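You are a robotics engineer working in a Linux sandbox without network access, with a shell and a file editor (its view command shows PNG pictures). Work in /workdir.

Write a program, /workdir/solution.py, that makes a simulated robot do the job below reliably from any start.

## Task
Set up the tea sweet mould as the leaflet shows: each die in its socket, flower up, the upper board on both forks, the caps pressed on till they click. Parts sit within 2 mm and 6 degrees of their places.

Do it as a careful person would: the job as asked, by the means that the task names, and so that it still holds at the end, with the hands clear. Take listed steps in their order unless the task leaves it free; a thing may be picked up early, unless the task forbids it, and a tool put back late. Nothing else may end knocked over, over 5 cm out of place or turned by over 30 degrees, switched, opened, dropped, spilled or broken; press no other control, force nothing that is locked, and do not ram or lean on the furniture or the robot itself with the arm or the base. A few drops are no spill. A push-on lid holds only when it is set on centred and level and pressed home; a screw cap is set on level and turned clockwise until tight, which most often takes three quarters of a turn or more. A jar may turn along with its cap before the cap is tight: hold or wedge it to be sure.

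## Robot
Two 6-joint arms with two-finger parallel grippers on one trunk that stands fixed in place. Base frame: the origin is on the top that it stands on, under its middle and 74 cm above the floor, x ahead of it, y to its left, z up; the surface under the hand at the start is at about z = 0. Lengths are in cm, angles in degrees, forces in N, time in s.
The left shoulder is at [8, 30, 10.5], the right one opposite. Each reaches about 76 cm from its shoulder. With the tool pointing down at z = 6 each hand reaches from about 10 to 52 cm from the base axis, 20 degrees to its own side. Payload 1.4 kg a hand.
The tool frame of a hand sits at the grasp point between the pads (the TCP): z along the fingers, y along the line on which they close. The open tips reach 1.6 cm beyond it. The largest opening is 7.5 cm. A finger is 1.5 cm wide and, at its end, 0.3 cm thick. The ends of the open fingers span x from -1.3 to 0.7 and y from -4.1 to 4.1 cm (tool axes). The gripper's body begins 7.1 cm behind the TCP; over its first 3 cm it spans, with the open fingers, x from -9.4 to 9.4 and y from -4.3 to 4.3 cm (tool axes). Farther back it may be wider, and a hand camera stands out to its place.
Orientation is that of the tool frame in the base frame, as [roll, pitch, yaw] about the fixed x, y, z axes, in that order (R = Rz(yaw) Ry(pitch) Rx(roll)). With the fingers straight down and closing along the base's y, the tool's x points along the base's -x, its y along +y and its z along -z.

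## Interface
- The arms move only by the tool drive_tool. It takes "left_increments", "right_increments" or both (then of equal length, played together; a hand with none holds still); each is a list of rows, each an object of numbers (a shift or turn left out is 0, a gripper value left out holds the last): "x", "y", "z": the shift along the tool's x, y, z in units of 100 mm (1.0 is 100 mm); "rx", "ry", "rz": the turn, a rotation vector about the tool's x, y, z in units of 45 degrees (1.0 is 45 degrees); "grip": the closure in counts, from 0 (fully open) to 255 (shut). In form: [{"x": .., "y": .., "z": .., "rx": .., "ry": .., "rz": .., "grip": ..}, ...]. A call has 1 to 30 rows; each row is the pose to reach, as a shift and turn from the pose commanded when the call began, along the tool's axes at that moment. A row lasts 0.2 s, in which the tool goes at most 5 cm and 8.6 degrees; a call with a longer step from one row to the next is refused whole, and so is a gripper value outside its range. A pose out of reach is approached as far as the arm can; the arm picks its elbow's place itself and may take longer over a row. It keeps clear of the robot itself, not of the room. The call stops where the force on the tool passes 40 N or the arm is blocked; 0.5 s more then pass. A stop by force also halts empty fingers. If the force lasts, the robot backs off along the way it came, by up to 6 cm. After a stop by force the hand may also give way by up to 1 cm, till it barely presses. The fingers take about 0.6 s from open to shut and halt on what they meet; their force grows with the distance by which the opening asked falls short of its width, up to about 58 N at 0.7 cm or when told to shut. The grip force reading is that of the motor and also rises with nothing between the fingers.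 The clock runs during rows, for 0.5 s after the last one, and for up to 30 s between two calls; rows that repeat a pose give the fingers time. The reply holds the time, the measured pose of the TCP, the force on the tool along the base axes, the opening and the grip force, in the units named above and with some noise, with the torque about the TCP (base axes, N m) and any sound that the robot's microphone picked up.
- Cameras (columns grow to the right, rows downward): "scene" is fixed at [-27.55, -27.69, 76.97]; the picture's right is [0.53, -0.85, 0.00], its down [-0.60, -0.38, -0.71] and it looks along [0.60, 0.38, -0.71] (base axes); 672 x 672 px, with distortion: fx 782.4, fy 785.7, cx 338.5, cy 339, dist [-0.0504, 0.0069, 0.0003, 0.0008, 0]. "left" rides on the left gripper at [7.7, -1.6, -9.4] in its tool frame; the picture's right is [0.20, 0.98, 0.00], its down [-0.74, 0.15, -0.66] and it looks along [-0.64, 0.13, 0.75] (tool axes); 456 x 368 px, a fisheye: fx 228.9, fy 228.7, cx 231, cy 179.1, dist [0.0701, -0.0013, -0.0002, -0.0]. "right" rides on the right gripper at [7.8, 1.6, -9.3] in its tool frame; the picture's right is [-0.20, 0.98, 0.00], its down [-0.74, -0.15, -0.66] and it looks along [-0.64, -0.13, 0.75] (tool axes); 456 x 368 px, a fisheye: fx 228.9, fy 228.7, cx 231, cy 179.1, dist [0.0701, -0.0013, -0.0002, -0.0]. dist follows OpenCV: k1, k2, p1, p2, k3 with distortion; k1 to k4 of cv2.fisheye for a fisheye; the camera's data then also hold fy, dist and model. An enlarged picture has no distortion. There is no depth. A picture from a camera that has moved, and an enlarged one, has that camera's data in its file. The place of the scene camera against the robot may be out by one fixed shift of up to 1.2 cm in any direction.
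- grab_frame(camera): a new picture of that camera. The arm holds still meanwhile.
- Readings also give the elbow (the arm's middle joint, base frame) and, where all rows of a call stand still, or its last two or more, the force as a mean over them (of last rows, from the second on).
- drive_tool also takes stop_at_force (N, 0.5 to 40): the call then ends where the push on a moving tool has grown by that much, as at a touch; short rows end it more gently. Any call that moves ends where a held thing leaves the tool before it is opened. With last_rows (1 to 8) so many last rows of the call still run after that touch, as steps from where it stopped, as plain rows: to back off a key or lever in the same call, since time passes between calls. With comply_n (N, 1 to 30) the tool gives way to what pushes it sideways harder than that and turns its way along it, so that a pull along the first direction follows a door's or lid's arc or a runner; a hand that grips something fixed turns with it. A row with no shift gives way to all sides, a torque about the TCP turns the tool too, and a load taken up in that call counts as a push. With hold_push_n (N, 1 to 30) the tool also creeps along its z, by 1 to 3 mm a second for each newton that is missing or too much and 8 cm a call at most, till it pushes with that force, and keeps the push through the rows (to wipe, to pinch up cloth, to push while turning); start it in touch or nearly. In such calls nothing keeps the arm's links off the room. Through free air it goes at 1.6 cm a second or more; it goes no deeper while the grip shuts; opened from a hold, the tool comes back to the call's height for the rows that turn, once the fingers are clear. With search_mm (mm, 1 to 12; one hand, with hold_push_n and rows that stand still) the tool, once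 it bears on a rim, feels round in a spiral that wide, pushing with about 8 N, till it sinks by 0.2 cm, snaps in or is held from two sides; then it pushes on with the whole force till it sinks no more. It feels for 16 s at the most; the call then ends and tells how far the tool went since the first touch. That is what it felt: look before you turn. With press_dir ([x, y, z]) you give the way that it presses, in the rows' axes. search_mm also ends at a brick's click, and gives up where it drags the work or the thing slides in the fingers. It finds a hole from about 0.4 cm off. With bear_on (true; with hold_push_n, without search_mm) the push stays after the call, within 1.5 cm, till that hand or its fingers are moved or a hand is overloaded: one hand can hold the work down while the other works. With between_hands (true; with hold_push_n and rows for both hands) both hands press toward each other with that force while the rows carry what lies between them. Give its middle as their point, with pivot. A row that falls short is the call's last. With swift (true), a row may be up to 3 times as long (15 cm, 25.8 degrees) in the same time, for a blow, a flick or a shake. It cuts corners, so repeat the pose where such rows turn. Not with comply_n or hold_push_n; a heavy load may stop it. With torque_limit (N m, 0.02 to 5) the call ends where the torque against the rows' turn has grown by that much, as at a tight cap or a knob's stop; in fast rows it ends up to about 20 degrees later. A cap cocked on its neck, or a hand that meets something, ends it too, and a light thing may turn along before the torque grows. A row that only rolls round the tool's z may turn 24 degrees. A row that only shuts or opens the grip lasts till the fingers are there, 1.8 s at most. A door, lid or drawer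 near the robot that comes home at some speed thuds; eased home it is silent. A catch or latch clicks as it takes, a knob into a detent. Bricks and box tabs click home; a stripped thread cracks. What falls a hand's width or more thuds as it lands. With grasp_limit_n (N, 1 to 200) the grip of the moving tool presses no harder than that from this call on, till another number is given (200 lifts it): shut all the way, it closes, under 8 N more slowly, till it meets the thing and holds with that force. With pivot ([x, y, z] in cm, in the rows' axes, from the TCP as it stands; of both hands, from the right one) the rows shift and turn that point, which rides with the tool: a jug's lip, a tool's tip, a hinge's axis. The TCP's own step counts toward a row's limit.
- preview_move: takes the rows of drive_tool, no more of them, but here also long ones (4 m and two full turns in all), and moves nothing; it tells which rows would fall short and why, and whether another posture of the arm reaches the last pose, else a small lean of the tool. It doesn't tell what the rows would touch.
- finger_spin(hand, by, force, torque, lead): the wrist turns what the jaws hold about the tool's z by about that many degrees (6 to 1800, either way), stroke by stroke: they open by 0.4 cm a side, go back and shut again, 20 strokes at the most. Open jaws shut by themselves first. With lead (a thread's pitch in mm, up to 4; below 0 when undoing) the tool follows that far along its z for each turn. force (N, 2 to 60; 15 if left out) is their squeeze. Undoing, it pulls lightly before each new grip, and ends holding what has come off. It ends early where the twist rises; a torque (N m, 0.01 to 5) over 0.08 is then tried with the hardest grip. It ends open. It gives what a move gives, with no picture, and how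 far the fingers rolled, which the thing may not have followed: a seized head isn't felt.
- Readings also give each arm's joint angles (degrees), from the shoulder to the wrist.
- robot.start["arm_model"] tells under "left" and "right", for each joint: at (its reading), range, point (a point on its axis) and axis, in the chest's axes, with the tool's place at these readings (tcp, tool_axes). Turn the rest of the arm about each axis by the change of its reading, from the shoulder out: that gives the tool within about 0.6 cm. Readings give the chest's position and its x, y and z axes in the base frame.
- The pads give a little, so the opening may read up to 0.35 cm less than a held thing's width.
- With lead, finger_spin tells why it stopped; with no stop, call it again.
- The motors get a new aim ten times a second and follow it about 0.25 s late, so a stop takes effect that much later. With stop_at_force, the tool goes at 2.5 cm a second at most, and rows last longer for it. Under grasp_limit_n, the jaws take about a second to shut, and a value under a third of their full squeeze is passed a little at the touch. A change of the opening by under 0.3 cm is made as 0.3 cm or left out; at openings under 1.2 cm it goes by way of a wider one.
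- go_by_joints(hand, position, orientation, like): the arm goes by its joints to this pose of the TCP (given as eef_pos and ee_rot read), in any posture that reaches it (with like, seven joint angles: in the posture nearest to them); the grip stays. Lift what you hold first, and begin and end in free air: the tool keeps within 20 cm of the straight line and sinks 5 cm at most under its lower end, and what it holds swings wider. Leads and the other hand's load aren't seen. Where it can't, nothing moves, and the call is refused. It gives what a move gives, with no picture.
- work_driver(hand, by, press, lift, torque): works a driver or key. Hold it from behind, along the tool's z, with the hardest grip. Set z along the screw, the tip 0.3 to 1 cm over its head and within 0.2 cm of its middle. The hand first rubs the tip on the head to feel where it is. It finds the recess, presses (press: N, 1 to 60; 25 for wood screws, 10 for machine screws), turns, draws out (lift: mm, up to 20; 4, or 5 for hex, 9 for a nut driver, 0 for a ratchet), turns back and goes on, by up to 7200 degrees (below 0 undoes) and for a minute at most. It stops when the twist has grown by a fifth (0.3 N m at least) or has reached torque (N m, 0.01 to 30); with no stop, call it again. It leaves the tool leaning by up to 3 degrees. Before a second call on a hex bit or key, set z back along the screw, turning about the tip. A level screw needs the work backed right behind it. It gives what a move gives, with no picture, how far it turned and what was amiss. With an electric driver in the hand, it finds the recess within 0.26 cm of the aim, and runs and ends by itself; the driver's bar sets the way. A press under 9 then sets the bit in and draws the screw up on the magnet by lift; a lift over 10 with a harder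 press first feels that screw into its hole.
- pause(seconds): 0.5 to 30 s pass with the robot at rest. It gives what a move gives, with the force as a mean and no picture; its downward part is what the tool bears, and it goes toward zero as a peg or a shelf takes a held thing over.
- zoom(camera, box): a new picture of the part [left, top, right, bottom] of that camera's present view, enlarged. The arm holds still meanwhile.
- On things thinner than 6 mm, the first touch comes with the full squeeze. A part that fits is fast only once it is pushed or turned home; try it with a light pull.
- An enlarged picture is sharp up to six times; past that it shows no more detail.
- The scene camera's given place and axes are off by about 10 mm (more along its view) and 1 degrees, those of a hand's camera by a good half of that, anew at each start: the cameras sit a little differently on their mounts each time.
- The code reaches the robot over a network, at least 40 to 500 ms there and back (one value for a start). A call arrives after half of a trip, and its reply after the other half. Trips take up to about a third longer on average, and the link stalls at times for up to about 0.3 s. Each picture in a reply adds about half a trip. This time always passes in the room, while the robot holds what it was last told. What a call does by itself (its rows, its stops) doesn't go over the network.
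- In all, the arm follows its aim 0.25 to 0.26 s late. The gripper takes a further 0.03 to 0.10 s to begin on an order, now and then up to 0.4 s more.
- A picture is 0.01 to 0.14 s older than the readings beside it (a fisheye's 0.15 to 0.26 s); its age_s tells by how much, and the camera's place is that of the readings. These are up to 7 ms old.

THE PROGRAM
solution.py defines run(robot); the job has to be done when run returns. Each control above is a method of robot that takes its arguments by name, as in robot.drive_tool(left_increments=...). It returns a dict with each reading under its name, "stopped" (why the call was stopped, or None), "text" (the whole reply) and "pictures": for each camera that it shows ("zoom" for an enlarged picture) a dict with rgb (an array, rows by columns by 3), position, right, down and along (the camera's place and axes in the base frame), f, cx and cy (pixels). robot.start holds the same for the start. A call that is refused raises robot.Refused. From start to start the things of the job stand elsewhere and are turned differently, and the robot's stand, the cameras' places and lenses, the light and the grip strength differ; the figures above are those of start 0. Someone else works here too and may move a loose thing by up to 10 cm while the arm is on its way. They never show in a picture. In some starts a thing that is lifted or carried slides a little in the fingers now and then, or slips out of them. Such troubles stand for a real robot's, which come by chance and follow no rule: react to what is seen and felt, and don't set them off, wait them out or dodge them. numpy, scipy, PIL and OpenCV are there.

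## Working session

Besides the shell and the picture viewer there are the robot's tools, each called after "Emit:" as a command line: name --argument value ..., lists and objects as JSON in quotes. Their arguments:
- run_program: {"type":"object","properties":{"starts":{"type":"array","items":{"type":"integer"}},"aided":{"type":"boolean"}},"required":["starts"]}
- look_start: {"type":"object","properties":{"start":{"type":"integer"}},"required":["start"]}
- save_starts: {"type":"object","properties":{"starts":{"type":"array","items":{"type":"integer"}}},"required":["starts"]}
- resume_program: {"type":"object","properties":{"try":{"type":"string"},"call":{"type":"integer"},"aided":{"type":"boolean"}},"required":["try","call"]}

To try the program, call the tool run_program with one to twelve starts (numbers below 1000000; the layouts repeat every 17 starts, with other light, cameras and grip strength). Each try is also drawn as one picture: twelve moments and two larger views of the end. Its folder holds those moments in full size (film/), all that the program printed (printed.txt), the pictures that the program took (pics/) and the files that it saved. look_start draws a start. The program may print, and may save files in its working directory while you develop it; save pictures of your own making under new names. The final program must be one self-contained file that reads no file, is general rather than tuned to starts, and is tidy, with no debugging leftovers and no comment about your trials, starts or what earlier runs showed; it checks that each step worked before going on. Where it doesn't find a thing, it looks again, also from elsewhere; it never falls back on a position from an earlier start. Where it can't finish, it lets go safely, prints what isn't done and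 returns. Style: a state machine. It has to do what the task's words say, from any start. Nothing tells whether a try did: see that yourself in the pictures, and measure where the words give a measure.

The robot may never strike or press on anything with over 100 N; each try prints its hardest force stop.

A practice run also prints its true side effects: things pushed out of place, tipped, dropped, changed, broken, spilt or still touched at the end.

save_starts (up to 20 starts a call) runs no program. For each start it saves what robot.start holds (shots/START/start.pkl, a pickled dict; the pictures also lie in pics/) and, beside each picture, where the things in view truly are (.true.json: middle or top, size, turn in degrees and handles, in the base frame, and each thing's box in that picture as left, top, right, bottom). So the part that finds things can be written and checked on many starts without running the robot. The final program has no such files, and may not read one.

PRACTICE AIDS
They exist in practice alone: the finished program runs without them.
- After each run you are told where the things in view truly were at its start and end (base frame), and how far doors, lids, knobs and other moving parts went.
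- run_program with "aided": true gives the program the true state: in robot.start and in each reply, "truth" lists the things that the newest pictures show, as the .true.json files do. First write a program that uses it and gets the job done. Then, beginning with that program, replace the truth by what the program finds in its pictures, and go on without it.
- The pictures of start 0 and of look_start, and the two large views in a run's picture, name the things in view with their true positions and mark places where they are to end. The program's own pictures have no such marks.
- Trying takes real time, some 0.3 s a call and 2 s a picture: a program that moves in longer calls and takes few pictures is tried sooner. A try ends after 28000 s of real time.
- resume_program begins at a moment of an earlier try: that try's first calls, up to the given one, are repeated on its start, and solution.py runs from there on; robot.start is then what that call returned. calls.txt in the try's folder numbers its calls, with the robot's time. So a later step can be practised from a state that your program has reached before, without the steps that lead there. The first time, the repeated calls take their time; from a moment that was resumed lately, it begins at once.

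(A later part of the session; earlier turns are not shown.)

View /tmp/m0.png

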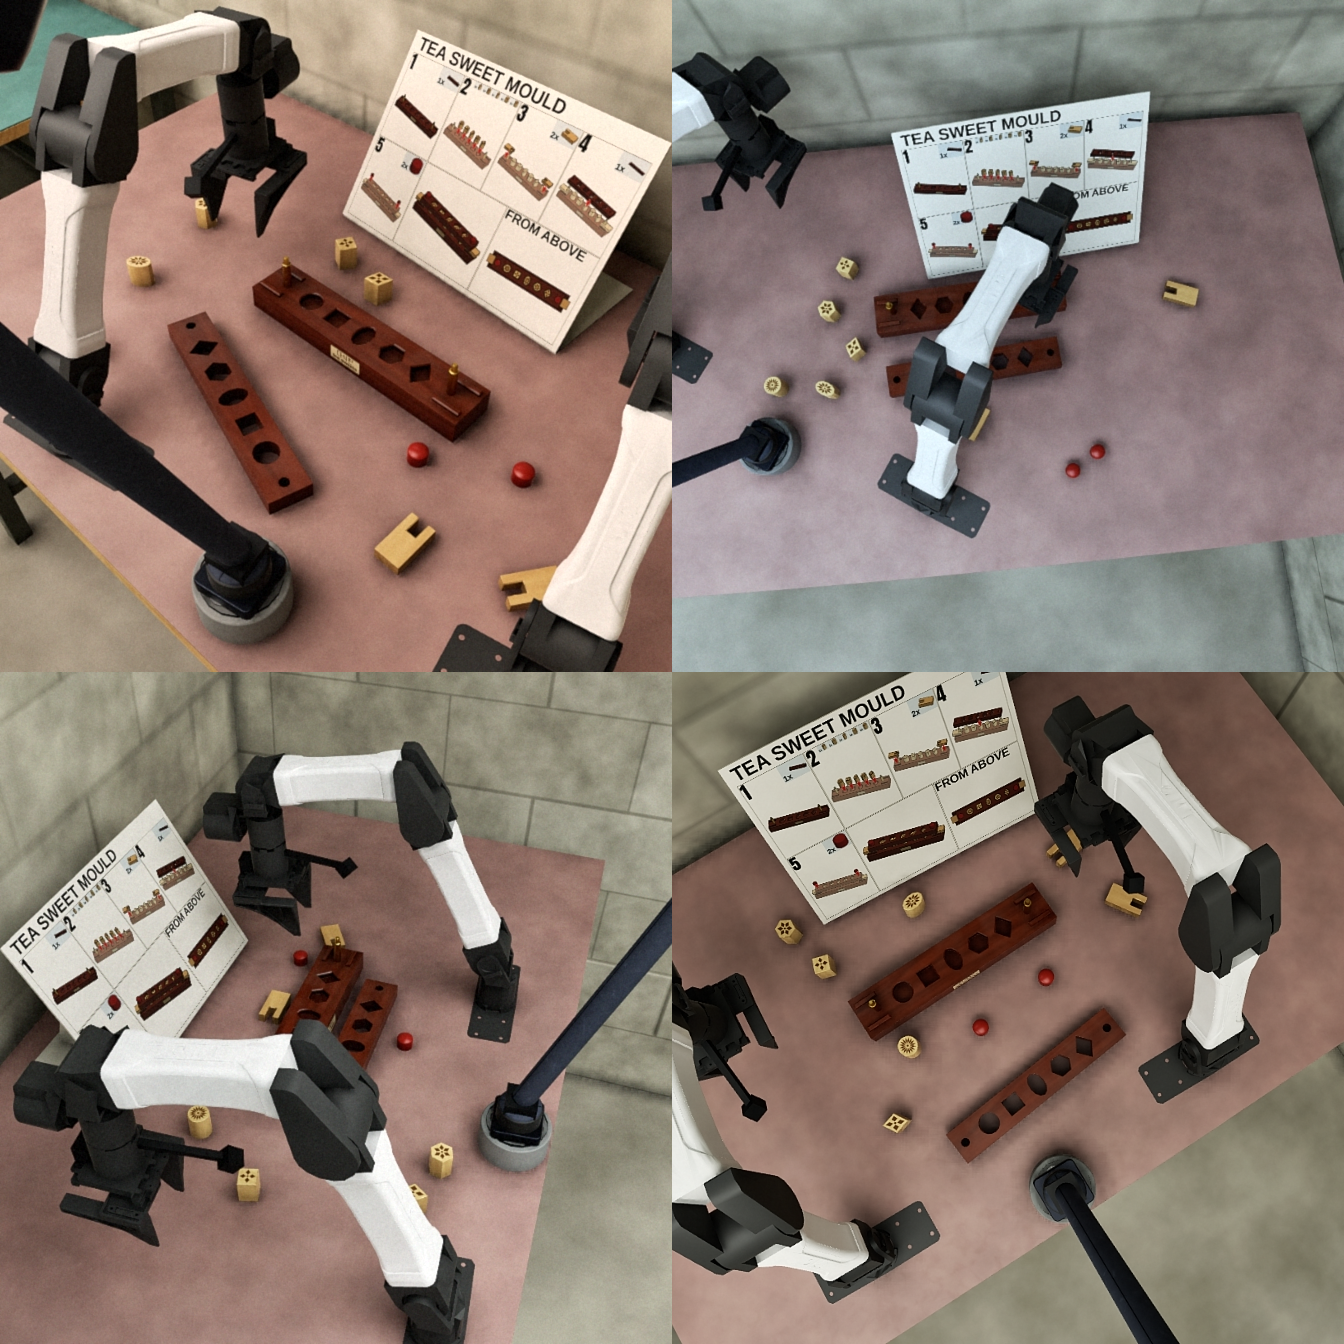

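View /tmp/m1.png

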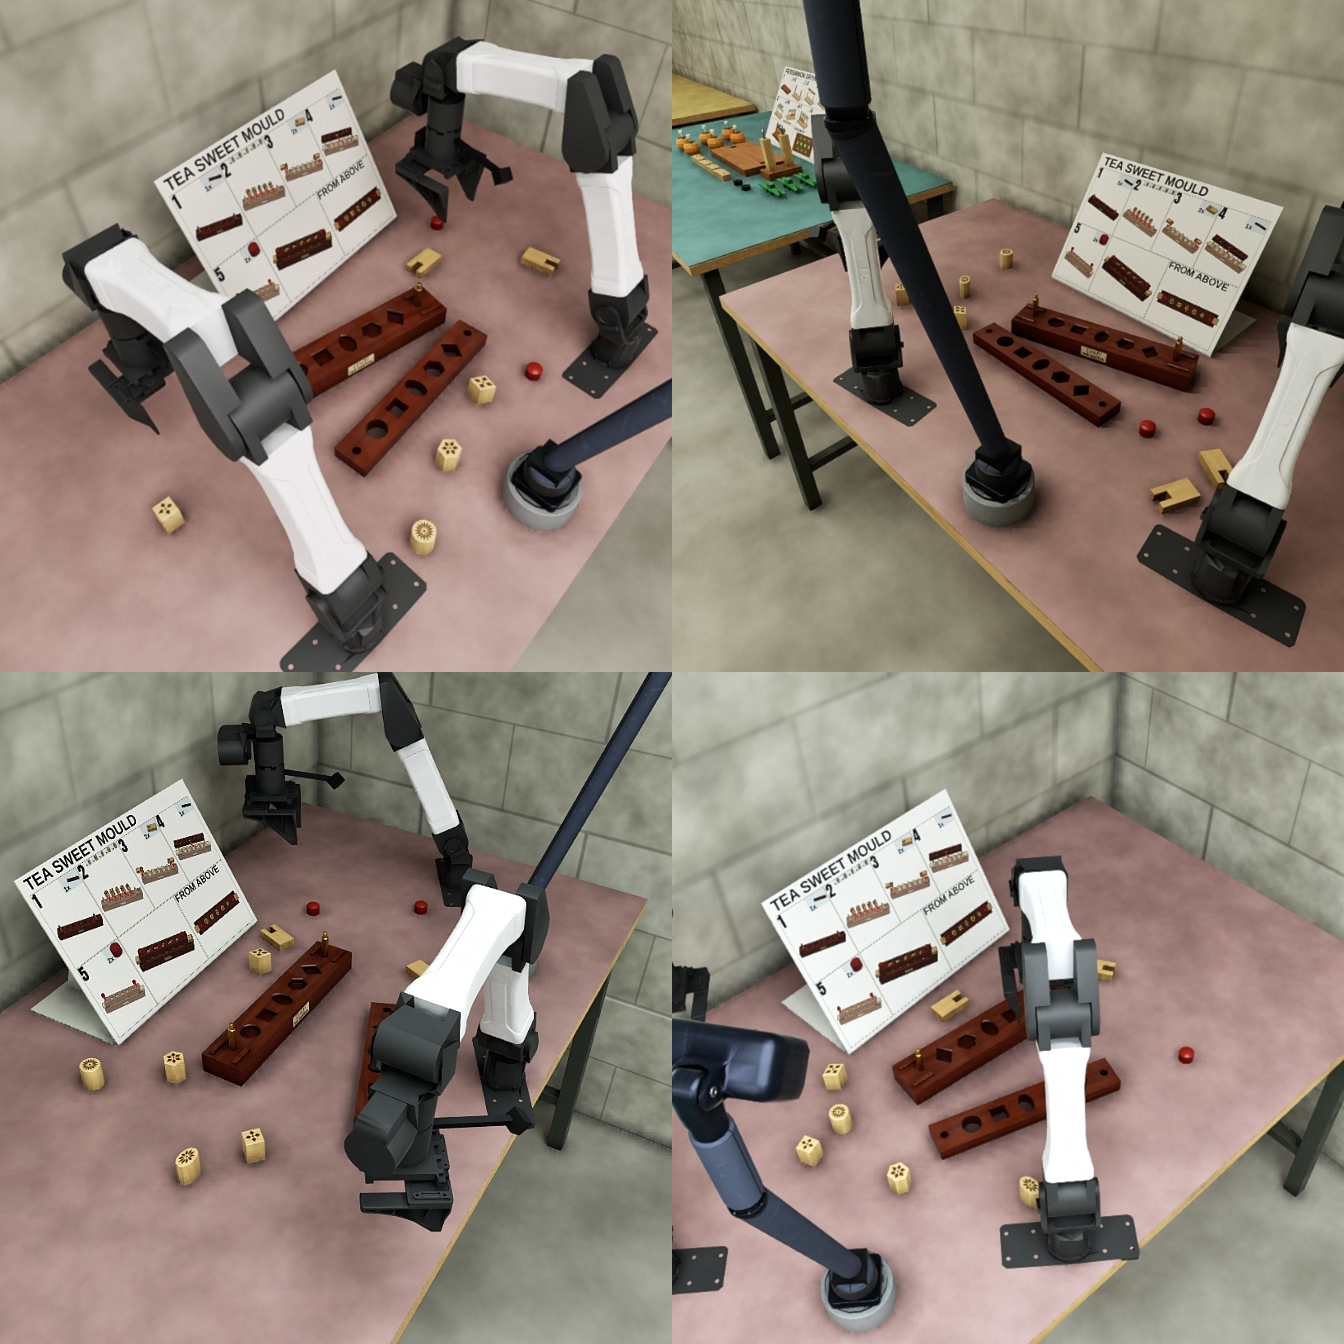

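View /tmp/m2.png

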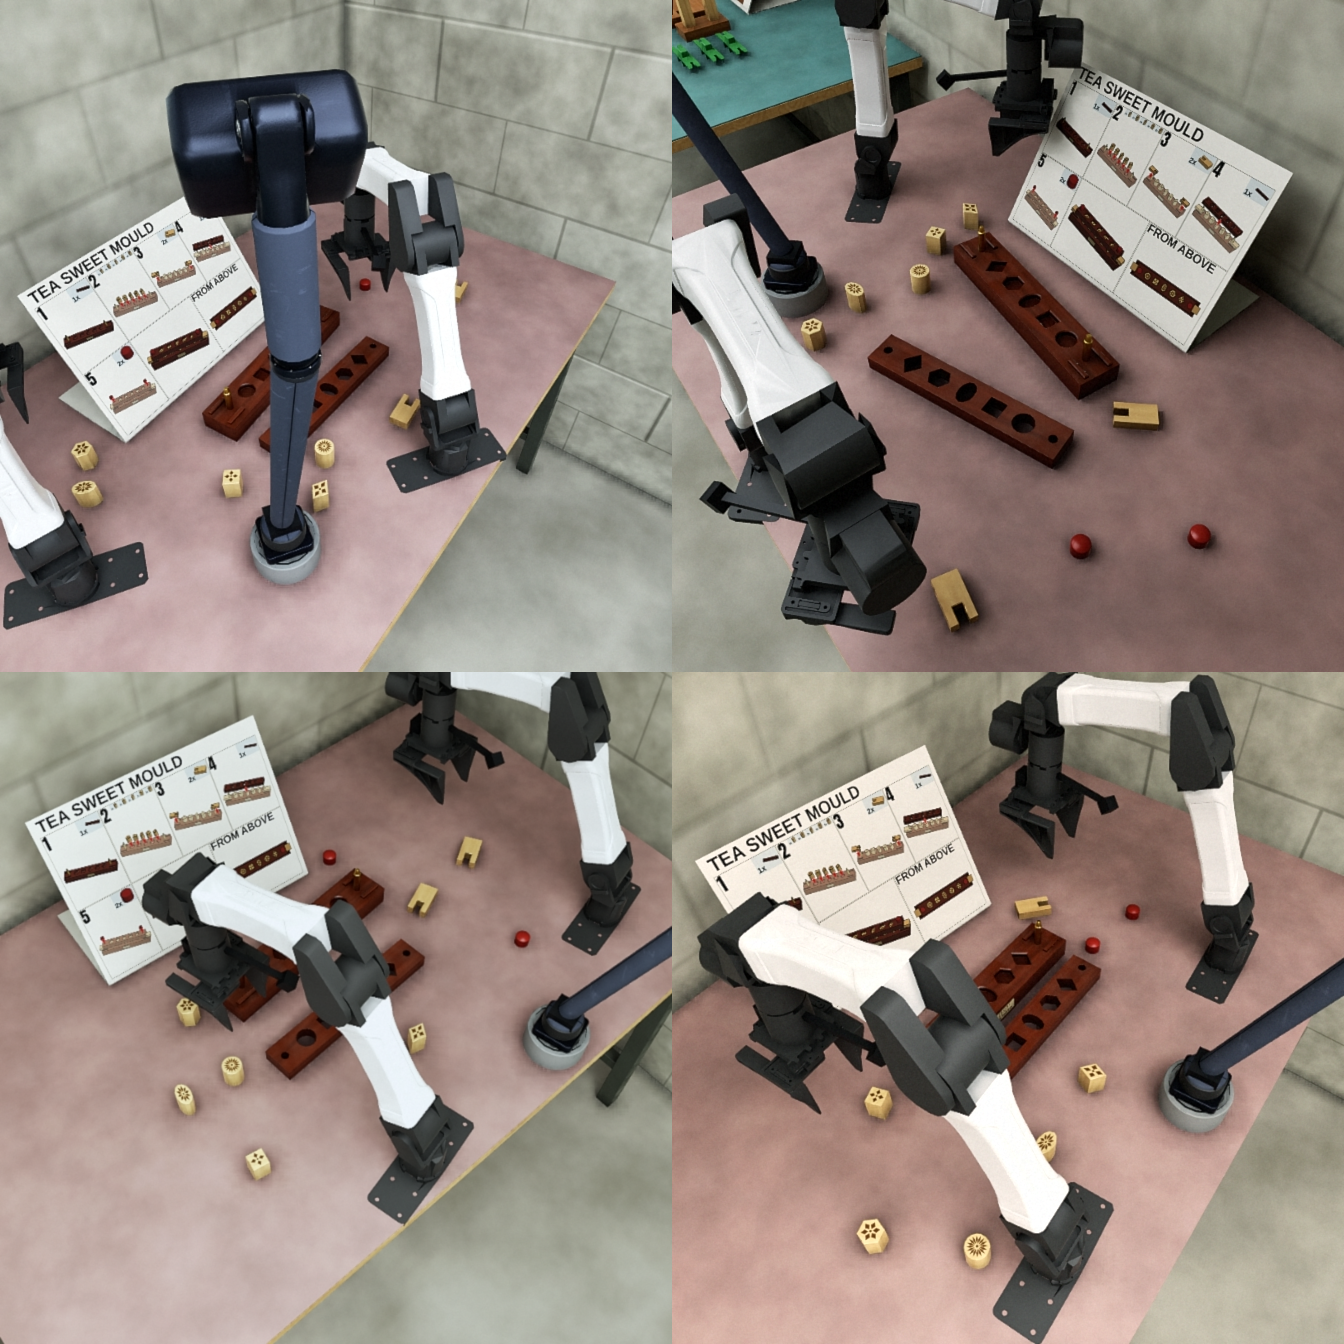

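View /tmp/m3.png

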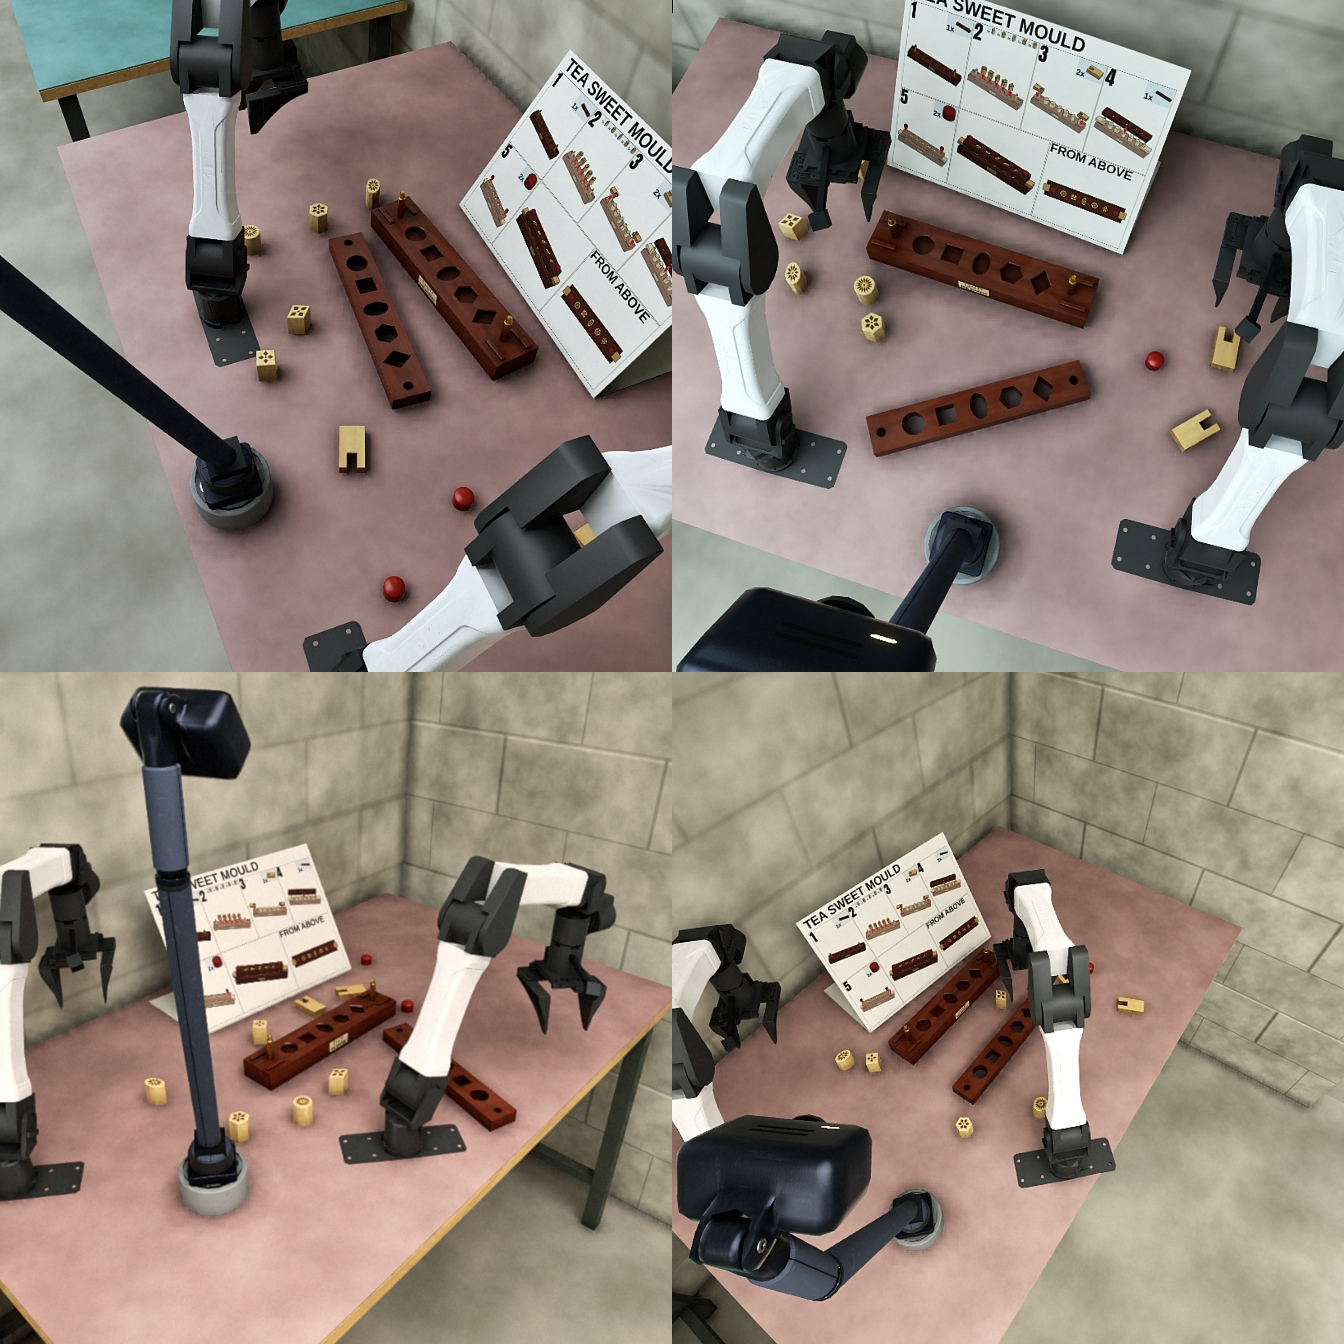

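Emit:
look_start --start 3

```text
time: 0.0
left_eef_pos: [39.62, 29.67, 12.18]
left_ee_rot: [-179.8, -0.8, -180.0]
left_contact_force: [0.7, -0.4, -0.3]
left_moment: [-0.01, -0.01, -0.01]
left_finger_gap: 7.5
left_grasp_force: 0.0
left_joint angles: [0.4, 25.1, 0.0, 74.7, 81.0, 89.7, 0.4]
left_elbow: [19.19, 29.89, 34.39]
right_eef_pos: [39.45, -29.64, 12.26]
right_ee_rot: [179.8, -1.9, -180.0]
right_contact_force: [-0.1, -0.1, -0.7]
right_moment: [-0.04, -0.02, -0.04]
right_finger_gap: 7.5
right_grasp_force: 0.0
right_joint angles: [0.4, 25.8, 0.0, 73.7, 82.4, 89.7, 0.4]
right_elbow: [19.52, -29.91, 34.3]
chest position: [-0.02, 0.01, 10.48]
chest axes: [[1.0, 0.0, 0.0], [0.0, 1.0, 0.0], [0.0, 0.0, 1.0]]
pictures: runs/002_start3/pics/000_scene.png, runs/002_start3/pics/000_right.png, runs/002_start3/pics/000_left.png
```

```bash
cd /workdir; cat > solution.py <<'EOF'
import pickle
def run(robot):
    print(robot.start.get('truth'))
    boxes=[[220,0,520,260],[215,20,335,140],[290,20,410,140],[340,30,460,150],[410,45,530,165],[205,80,325,200],[270,100,390,220],[360,130,480,250],
           [185,190,305,310],[255,200,375,320],[325,220,445,340],[180,370,300,490],[250,350,370,470],[320,335,440,455],[95,200,215,320],[150,250,262,362],[470,310,590,430],[470,380,582,492]]
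    for i,b in enumerate(boxes):
        r=robot.zoom(camera='scene',box=b)
        p=r['pictures']['zoom']
        print(i,{k:(v if k!='rgb' else v.shape) for k,v in p.items()}, r.get('time'))
    print(r['text'])
    r=robot.zoom(camera='left',box=[150,100,300,250])
    p=r['pictures']['zoom']
    print({k:(v if k!='rgb' else v.shape) for k,v in p.items()}, r.get('time'))
    r=robot.zoom(camera='left',box=[0,0,456,368])
    p=r['pictures']['zoom']
    print({k:(v if k!='rgb' else v.shape) for k,v in p.items()}, r.get('time'))
    r=robot.zoom(camera='left',box=[200,0,300,50])
    p=r['pictures']['zoom']
    print({k:(v if k!='rgb' else v.shape) for k,v in p.items()}, r.get('time'))
    print(r.keys())
    print(dir(robot))
EOF
```

```text
(no output)
```

Emit:
run_program --starts '[13]' --aided true

```text
start 13: the program ran to its end; ended at 7 s after 21 calls; force stops 0; side effects: none; picture: runs/003_start13/film.png
truly, at the start (base frame, cm): lower die board middle [40.6, 8.8, 4.3], turned -94.0 degrees; round sweet die middle [32.2, 24.8, 2.0], turned 66.0 degrees; square sweet die middle [53.6, 33.5, 2.0], turned 162.0 degrees; oval sweet die middle [31.3, 36.0, 2.0], turned -68.0 degrees; hexagonal sweet die middle [26.7, 21.7, 2.0], turned -97.0 degrees; diamond sweet die middle [39.7, 39.8, 2.0], turned -149.0 degrees; upper cup board middle [19.2, 3.2, 1.2], turned -59.0 degrees; spacer fork middle [37.8, -30.2, 0.8], turned 179.0 degrees; spacer fork middle [24.2, -27.8, 0.8], turned 134.0 degrees; red post cap middle [27.8, -36.1, 1.1], turned -59.0 degrees; red post cap middle [33.1, -20.1, 1.1], turned 52.0 degrees; sweet mould leaflet middle [62.1, 7.5, 13.3], turned -98.0 degrees
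truly, at the end (base frame, cm): lower die board middle [40.6, 8.8, 4.3], turned -94.0 degrees; round sweet die middle [32.2, 24.8, 2.0], turned 66.0 degrees; square sweet die middle [53.6, 33.5, 2.0], turned 162.0 degrees; oval sweet die middle [31.3, 36.0, 2.0], turned -68.0 degrees; hexagonal sweet die middle [26.7, 21.7, 2.0], turned -97.0 degrees; diamond sweet die middle [39.7, 39.8, 2.0], turned -149.0 degrees; upper cup board middle [19.2, 3.2, 1.2], turned -59.0 degrees; spacer fork middle [37.8, -30.2, 0.8], turned 179.0 degrees; spacer fork middle [24.2, -27.8, 0.8], turned 134.0 degrees; red post cap middle [27.8, -36.1, 1.1], turned -59.0 degrees; red post cap middle [33.1, -20.1, 1.1], turned 52.0 degrees; sweet mould leaflet middle [62.1, 7.5, 13.3], turned -98.0 degrees
e_s': 0.02, 'rgb': (672, 672, 3)} None
14 {'position': array([ -6.36,  -7.98, 100.38]), 'right': array([ 0.2679, -0.9635,  0.    ]), 'down': array([-0.9003, -0.2503, -0.3561]), 'along': array([ 0.3431,  0.0954, -0.9345]), 'f': 3892.6, 'cx': 1353.9, 'cy': 773.1, 'age_s': 0.019, 'rgb': (672, 672, 3)} None
15 {'position': array([ -6.36,  -7.98, 100.38]), 'right': array([ 0.2679, -0.9635,  0.    ]), 'down': array([-0.9003, -0.2503, -0.3561]), 'along': array([ 0.3431,  0.0954, -0.9345]), 'f': 4205.8, 'cx': 1128.1, 'cy': 532.8, 'age_s': 0.032, 'rgb': (672, 672, 3)} None
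16 {'position': array([ -6.36,  -7.98, 100.38]), 'right': array([ 0.2679, -0.9635,  0.    ]), 'down': array([-0.9003, -0.2503, -0.3561]), 'along': array([ 0.3431,  0.0954, -0.9345]), 'f': 3908.5, 'cx': -728.7, 'cy': 163.9, 'age_s': 0.027, 'rgb': (672, 672, 3)} None
17 {'position': array([ -6.36,  -7.98, 100.38]), 'right': array([ 0.2679, -0.9635,  0.    ]), 'down': array([-0.9003, -0.2503, -0.3561]), 'along': array([ 0.3431,  0.0954, -0.9345]), 'f': 4178.3, 'cx': -779.1, 'cy': -238.9, 'age_s': 0.036, 'rgb': (672, 672, 3)} None
5.92 times; it has an f, cx and cy of its own
{'position': array([32.16, 28.16, 21.12]), 'right': array([-0.2013,  0.9795, -0.0039]), 'down': array([0.7498, 0.1566, 0.6428]), 'along': array([ 0.6303,  0.1265, -0.766 ]), 'f': 652.3, 'cx': 247.2, 'cy': 241.1, 'age_s': 0.228, 'rgb': (456, 456, 3)} None
{'position': array([32.16, 28.16, 21.12]), 'right': array([-0.2013,  0.9795, -0.0039]), 'down': array([0.7498, 0.1566, 0.6428]), 'along': array([ 0.6303,  0.1265, -0.766 ]), 'f': 106.3, 'cx': 227.8, 'cy': 227.8, 'age_s': 0.217, 'rgb': (456, 456, 3)} None
{'position': array([32.16, 28.16, 21.12]), 'right': array([-0.2013,  0.9795, -0.0039]), 'down': array([0.7498, 0.1566, 0.6428]), 'along': array([ 0.6303,  0.1265, -0.766 ]), 'f': 852.3, 'cx': 138.7, 'cy': 903.3, 'age_s': 0.24, 'rgb': (456, 456, 3)} None
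dict_keys(['stopped', 'text', '3.72 times; it has an f, cx and cy of its own', 'truth', 'pictures'])
['Refused', '__class__', '__copy__', '__deepcopy__', '__delattr__', '__dict__', '__dir__', '__doc__', '__eq__', '__firstlineno__', '__format__', '__ge__', '__getattr__', '__getattribute__', '__getstate__', '__gt__', '__hash__', '__init__', '__init_subclass__', '__le__', '__lt__', '__module__', '__ne__', '__new__', '__reduce__', '__reduce_ex__', '__repr__', '__setattr__', '__sizeof__', '__static_attributes__', '__str__', '__subclasshook__', '__weakref__', '_answer', '_n', 'start']
```

```bash
cd /workdir; ls runs/003_start13 runs/003_start13/pics; head -c 3000 runs/003_start13/printed.txt; cat runs/003_start13/calls.txt | head -30; python3 -c "
from PIL import Image
import glob
fs=sorted(glob.glob('runs/003_start13/pics/*zoom*.png'))
print(fs)
for k in range(6):
    im=Image.new('RGB',(1344,1344))
    for i in range(4):
        s=k*4+i
        if s<len(fs): im.paste(Image.open(fs[s]),((i%2)*672,(i//2)*672))
    im.save(f'/tmp/m{k}.png')
"
```

```text
runs/003_start13:
calls.txt
film
film.png
pics
printed.txt
solution.py

runs/003_start13/pics:
000_left.json
000_left.png
000_right.json
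000_right.png
000_scene.json
000_scene.png
001_zoom.json
001_zoom.png
002_zoom.json
002_zoom.png
003_zoom.json
003_zoom.png
004_zoom.json
004_zoom.png
005_zoom.json
005_zoom.png
006_zoom.json
006_zoom.png
007_zoom.json
007_zoom.png
008_zoom.json
008_zoom.png
009_zoom.json
009_zoom.png
010_zoom.json
010_zoom.png
011_zoom.json
011_zoom.png
012_zoom.json
012_zoom.png
013_zoom.json
013_zoom.png
014_zoom.json
014_zoom.png
015_zoom.json
015_zoom.png
016_zoom.json
016_zoom.png
017_zoom.json
017_zoom.png
019_zoom.json
019_zoom.png
020_zoom.json
020_zoom.png
021_zoom.json
021_zoom.png
022_zoom.json
022_zoom.png
[{'name': 'lower die board', 'centre': [40.6, 8.8, 4.3], 'size': [35.6, 7.2, 8.7], 'yaw': -94.0, 'tilt': 0, 'foot_top_z': [0.0, 8.7]}, {'name': 'round sweet die', 'centre': [32.2, 24.8, 2.0], 'size': [3.2, 3.2, 4.0], 'yaw': 66.0, 'tilt': 0, 'foot_top_z': [0.0, 4.0]}, {'name': 'square sweet die', 'centre': [53.6, 33.5, 2.0], 'size': [2.6, 2.6, 4.0], 'yaw': 162.0, 'tilt': 0, 'foot_top_z': [0.0, 4.0]}, {'name': 'oval sweet die', 'centre': [31.3, 36.0, 2.0], 'size': [2.4, 3.8, 4.0], 'yaw': -68.0, 'tilt': 0, 'foot_top_z': [0.0, 4.0]}, {'name': 'hexagonal sweet die', 'centre': [26.7, 21.7, 2.0], 'size': [3.4, 2.9, 4.0], 'yaw': -97.0, 'tilt': 0, 'foot_top_z': [0.0, 4.0]}, {'name': 'diamond sweet die', 'centre': [39.7, 39.8, 2.0], 'size': [3.0, 4.0, 4.0], 'yaw': -149.0, 'tilt': 0, 'foot_top_z': [0.0, 4.0]}, {'name': 'upper cup board', 'centre': [19.2, 3.2, 1.2], 'size': [32.0, 5.6, 2.4], 'yaw': -59.0, 'tilt': 0, 'foot_top_z': [0.0, 2.4]}, {'name': 'spacer fork', 'centre': [37.8, -30.2, 0.8], 'size': [6.2, 3.4, 1.6], 'yaw': 179.0, 'tilt': 0, 'foot_top_z': [0.0, 1.6]}, {'name': 'spacer fork', 'centre': [24.2, -27.8, 0.8], 'size': [6.2, 3.4, 1.6], 'yaw': 134.0, 'tilt': 0, 'foot_top_z':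 [0.0, 1.6]}, {'name': 'red post cap', 'centre': [27.8, -36.1, 1.1], 'size': [2.6, 2.6, 2.1], 'yaw': -59.0, 'tilt': 0, 'foot_top_z': [0.0, 2.1]}, {'name': 'red post cap', 'centre': [33.1, -20.1, 1.1], 'size': [2.6, 2.6, 2.1], 'yaw': 52.0, 'tilt': 0, 'foot_top_z': [0.0, 2.1]}, {'name': 'sweet mould leaflet', 'centre': [62.1, 7.5, 13.3], 'size': [42.0, 19.3, 26.5], 'yaw': -98.0, 'tilt': 0, 'foot_top_z': [0.0, 26.5]}]
0 {'position': array([ -6.36,  -7.98, 100.38]), 'right': array([ 0.2679, -0.9635,  0.    ]), 'down': array([-0.9003, -0.2503, -0.3561]), 'along': array([ 0.3431,  0.0954, -0.9345]), 'f': 1559.8, 'cx': 265.5, 'cy': 765.6, 'age_s': 0.035, 'rgb': (672, 672, 3)} None
1 {'position': array([ -6.36,  -7.98, 100.38]), 'right': array([ 0.2679, -0.9635,  0.    ]), 'down': array([-0.9003, -0.2503, -0.3561]), 'along': array([ 0.3431,  0.0954, -0.9345]), 'f': 3869.0, 'cx': 688.4, 'cy': 1762.2, 'age_s': 0.034, 'rgb': (672, 672, 3)} None
2 {'position': array([ -6.36,  -7.98, 100.38]), 'right': array([ 0.2679, -0.9635,  0.    ]), 'down': array([-0.9003, -0.2503, -0.3561]), 'along': array([ 0.3431,  0.0954, -0.9345]), 'f': 3884.7, 'cx': 272.5, 'cy': 1766.6, 'age_s': 0.043, 'rgb': (672, 672, 3)} None
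3 {'position': array([ -6.36,  -7.98, 100.38]), 'right': array([ 0.2679, -0.9635,  0.    ]), 'down': array([-0.9003, -0.2503, -0.3561]), 'along': array([ 0.3431,  0.0954, -0.9345]), 'f': 3882.1, 'cx': -5.3, 'cy': 1710.5, 'age_s': 0.032, 'rgb': (672, 672, 3)} None
4 {'position': array([ -6.36,  -7.98, 100.38]), 'right': array([ 0.2679, -0.9635,  0.    ]), 'down': array([-0.9003, -0.2503, -0.3561]), 'along': array([ 0.3431,  0.0954, -0.9345]), 'f': 3874.2, 'cx': -392.0, 'cy': 1626.0, 'age_s': 0.031, 'rgb': (672, 672, 3)} None
5 {'position': array([ -6.36,  -7.98, 100.38]), 'right': array([1 0.1 s zoom
2 0.5 s zoom
3 0.8 s zoom
4 1.1 s zoom
5 1.4 s zoom
6 1.7 s zoom
7 2.0 s zoom
8 2.3 s zoom
9 2.6 s zoom
10 2.9 s zoom
11 3.2 s zoom
12 3.6 s zoom
13 3.9 s zoom
14 4.2 s zoom
15 4.5 s zoom
16 4.8 s zoom
17 5.3 s zoom
18 5.6 s zoom
19 5.9 s zoom
20 6.2 s zoom
21 6.5 s zoom
['runs/003_start13/pics/001_zoom.png', 'runs/003_start13/pics/002_zoom.png', 'runs/003_start13/pics/003_zoom.png', 'runs/003_start13/pics/004_zoom.png', 'runs/003_start13/pics/005_zoom.png', 'runs/003_start13/pics/006_zoom.png', 'runs/003_start13/pics/007_zoom.png', 'runs/003_start13/pics/008_zoom.png', 'runs/003_start13/pics/009_zoom.png', 'runs/003_start13/pics/010_zoom.png', 'runs/003_start13/pics/011_zoom.png', 'runs/003_start13/pics/012_zoom.png', 'runs/003_start13/pics/013_zoom.png', 'runs/003_start13/pics/014_zoom.png', 'runs/003_start13/pics/015_zoom.png', 'runs/003_start13/pics/016_zoom.png', 'runs/003_start13/pics/017_zoom.png', 'runs/003_start13/pics/019_zoom.png', 'runs/003_start13/pics/020_zoom.png', 'runs/003_start13/pics/021_zoom.png', 'runs/003_start13/pics/022_zoom.png']
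```

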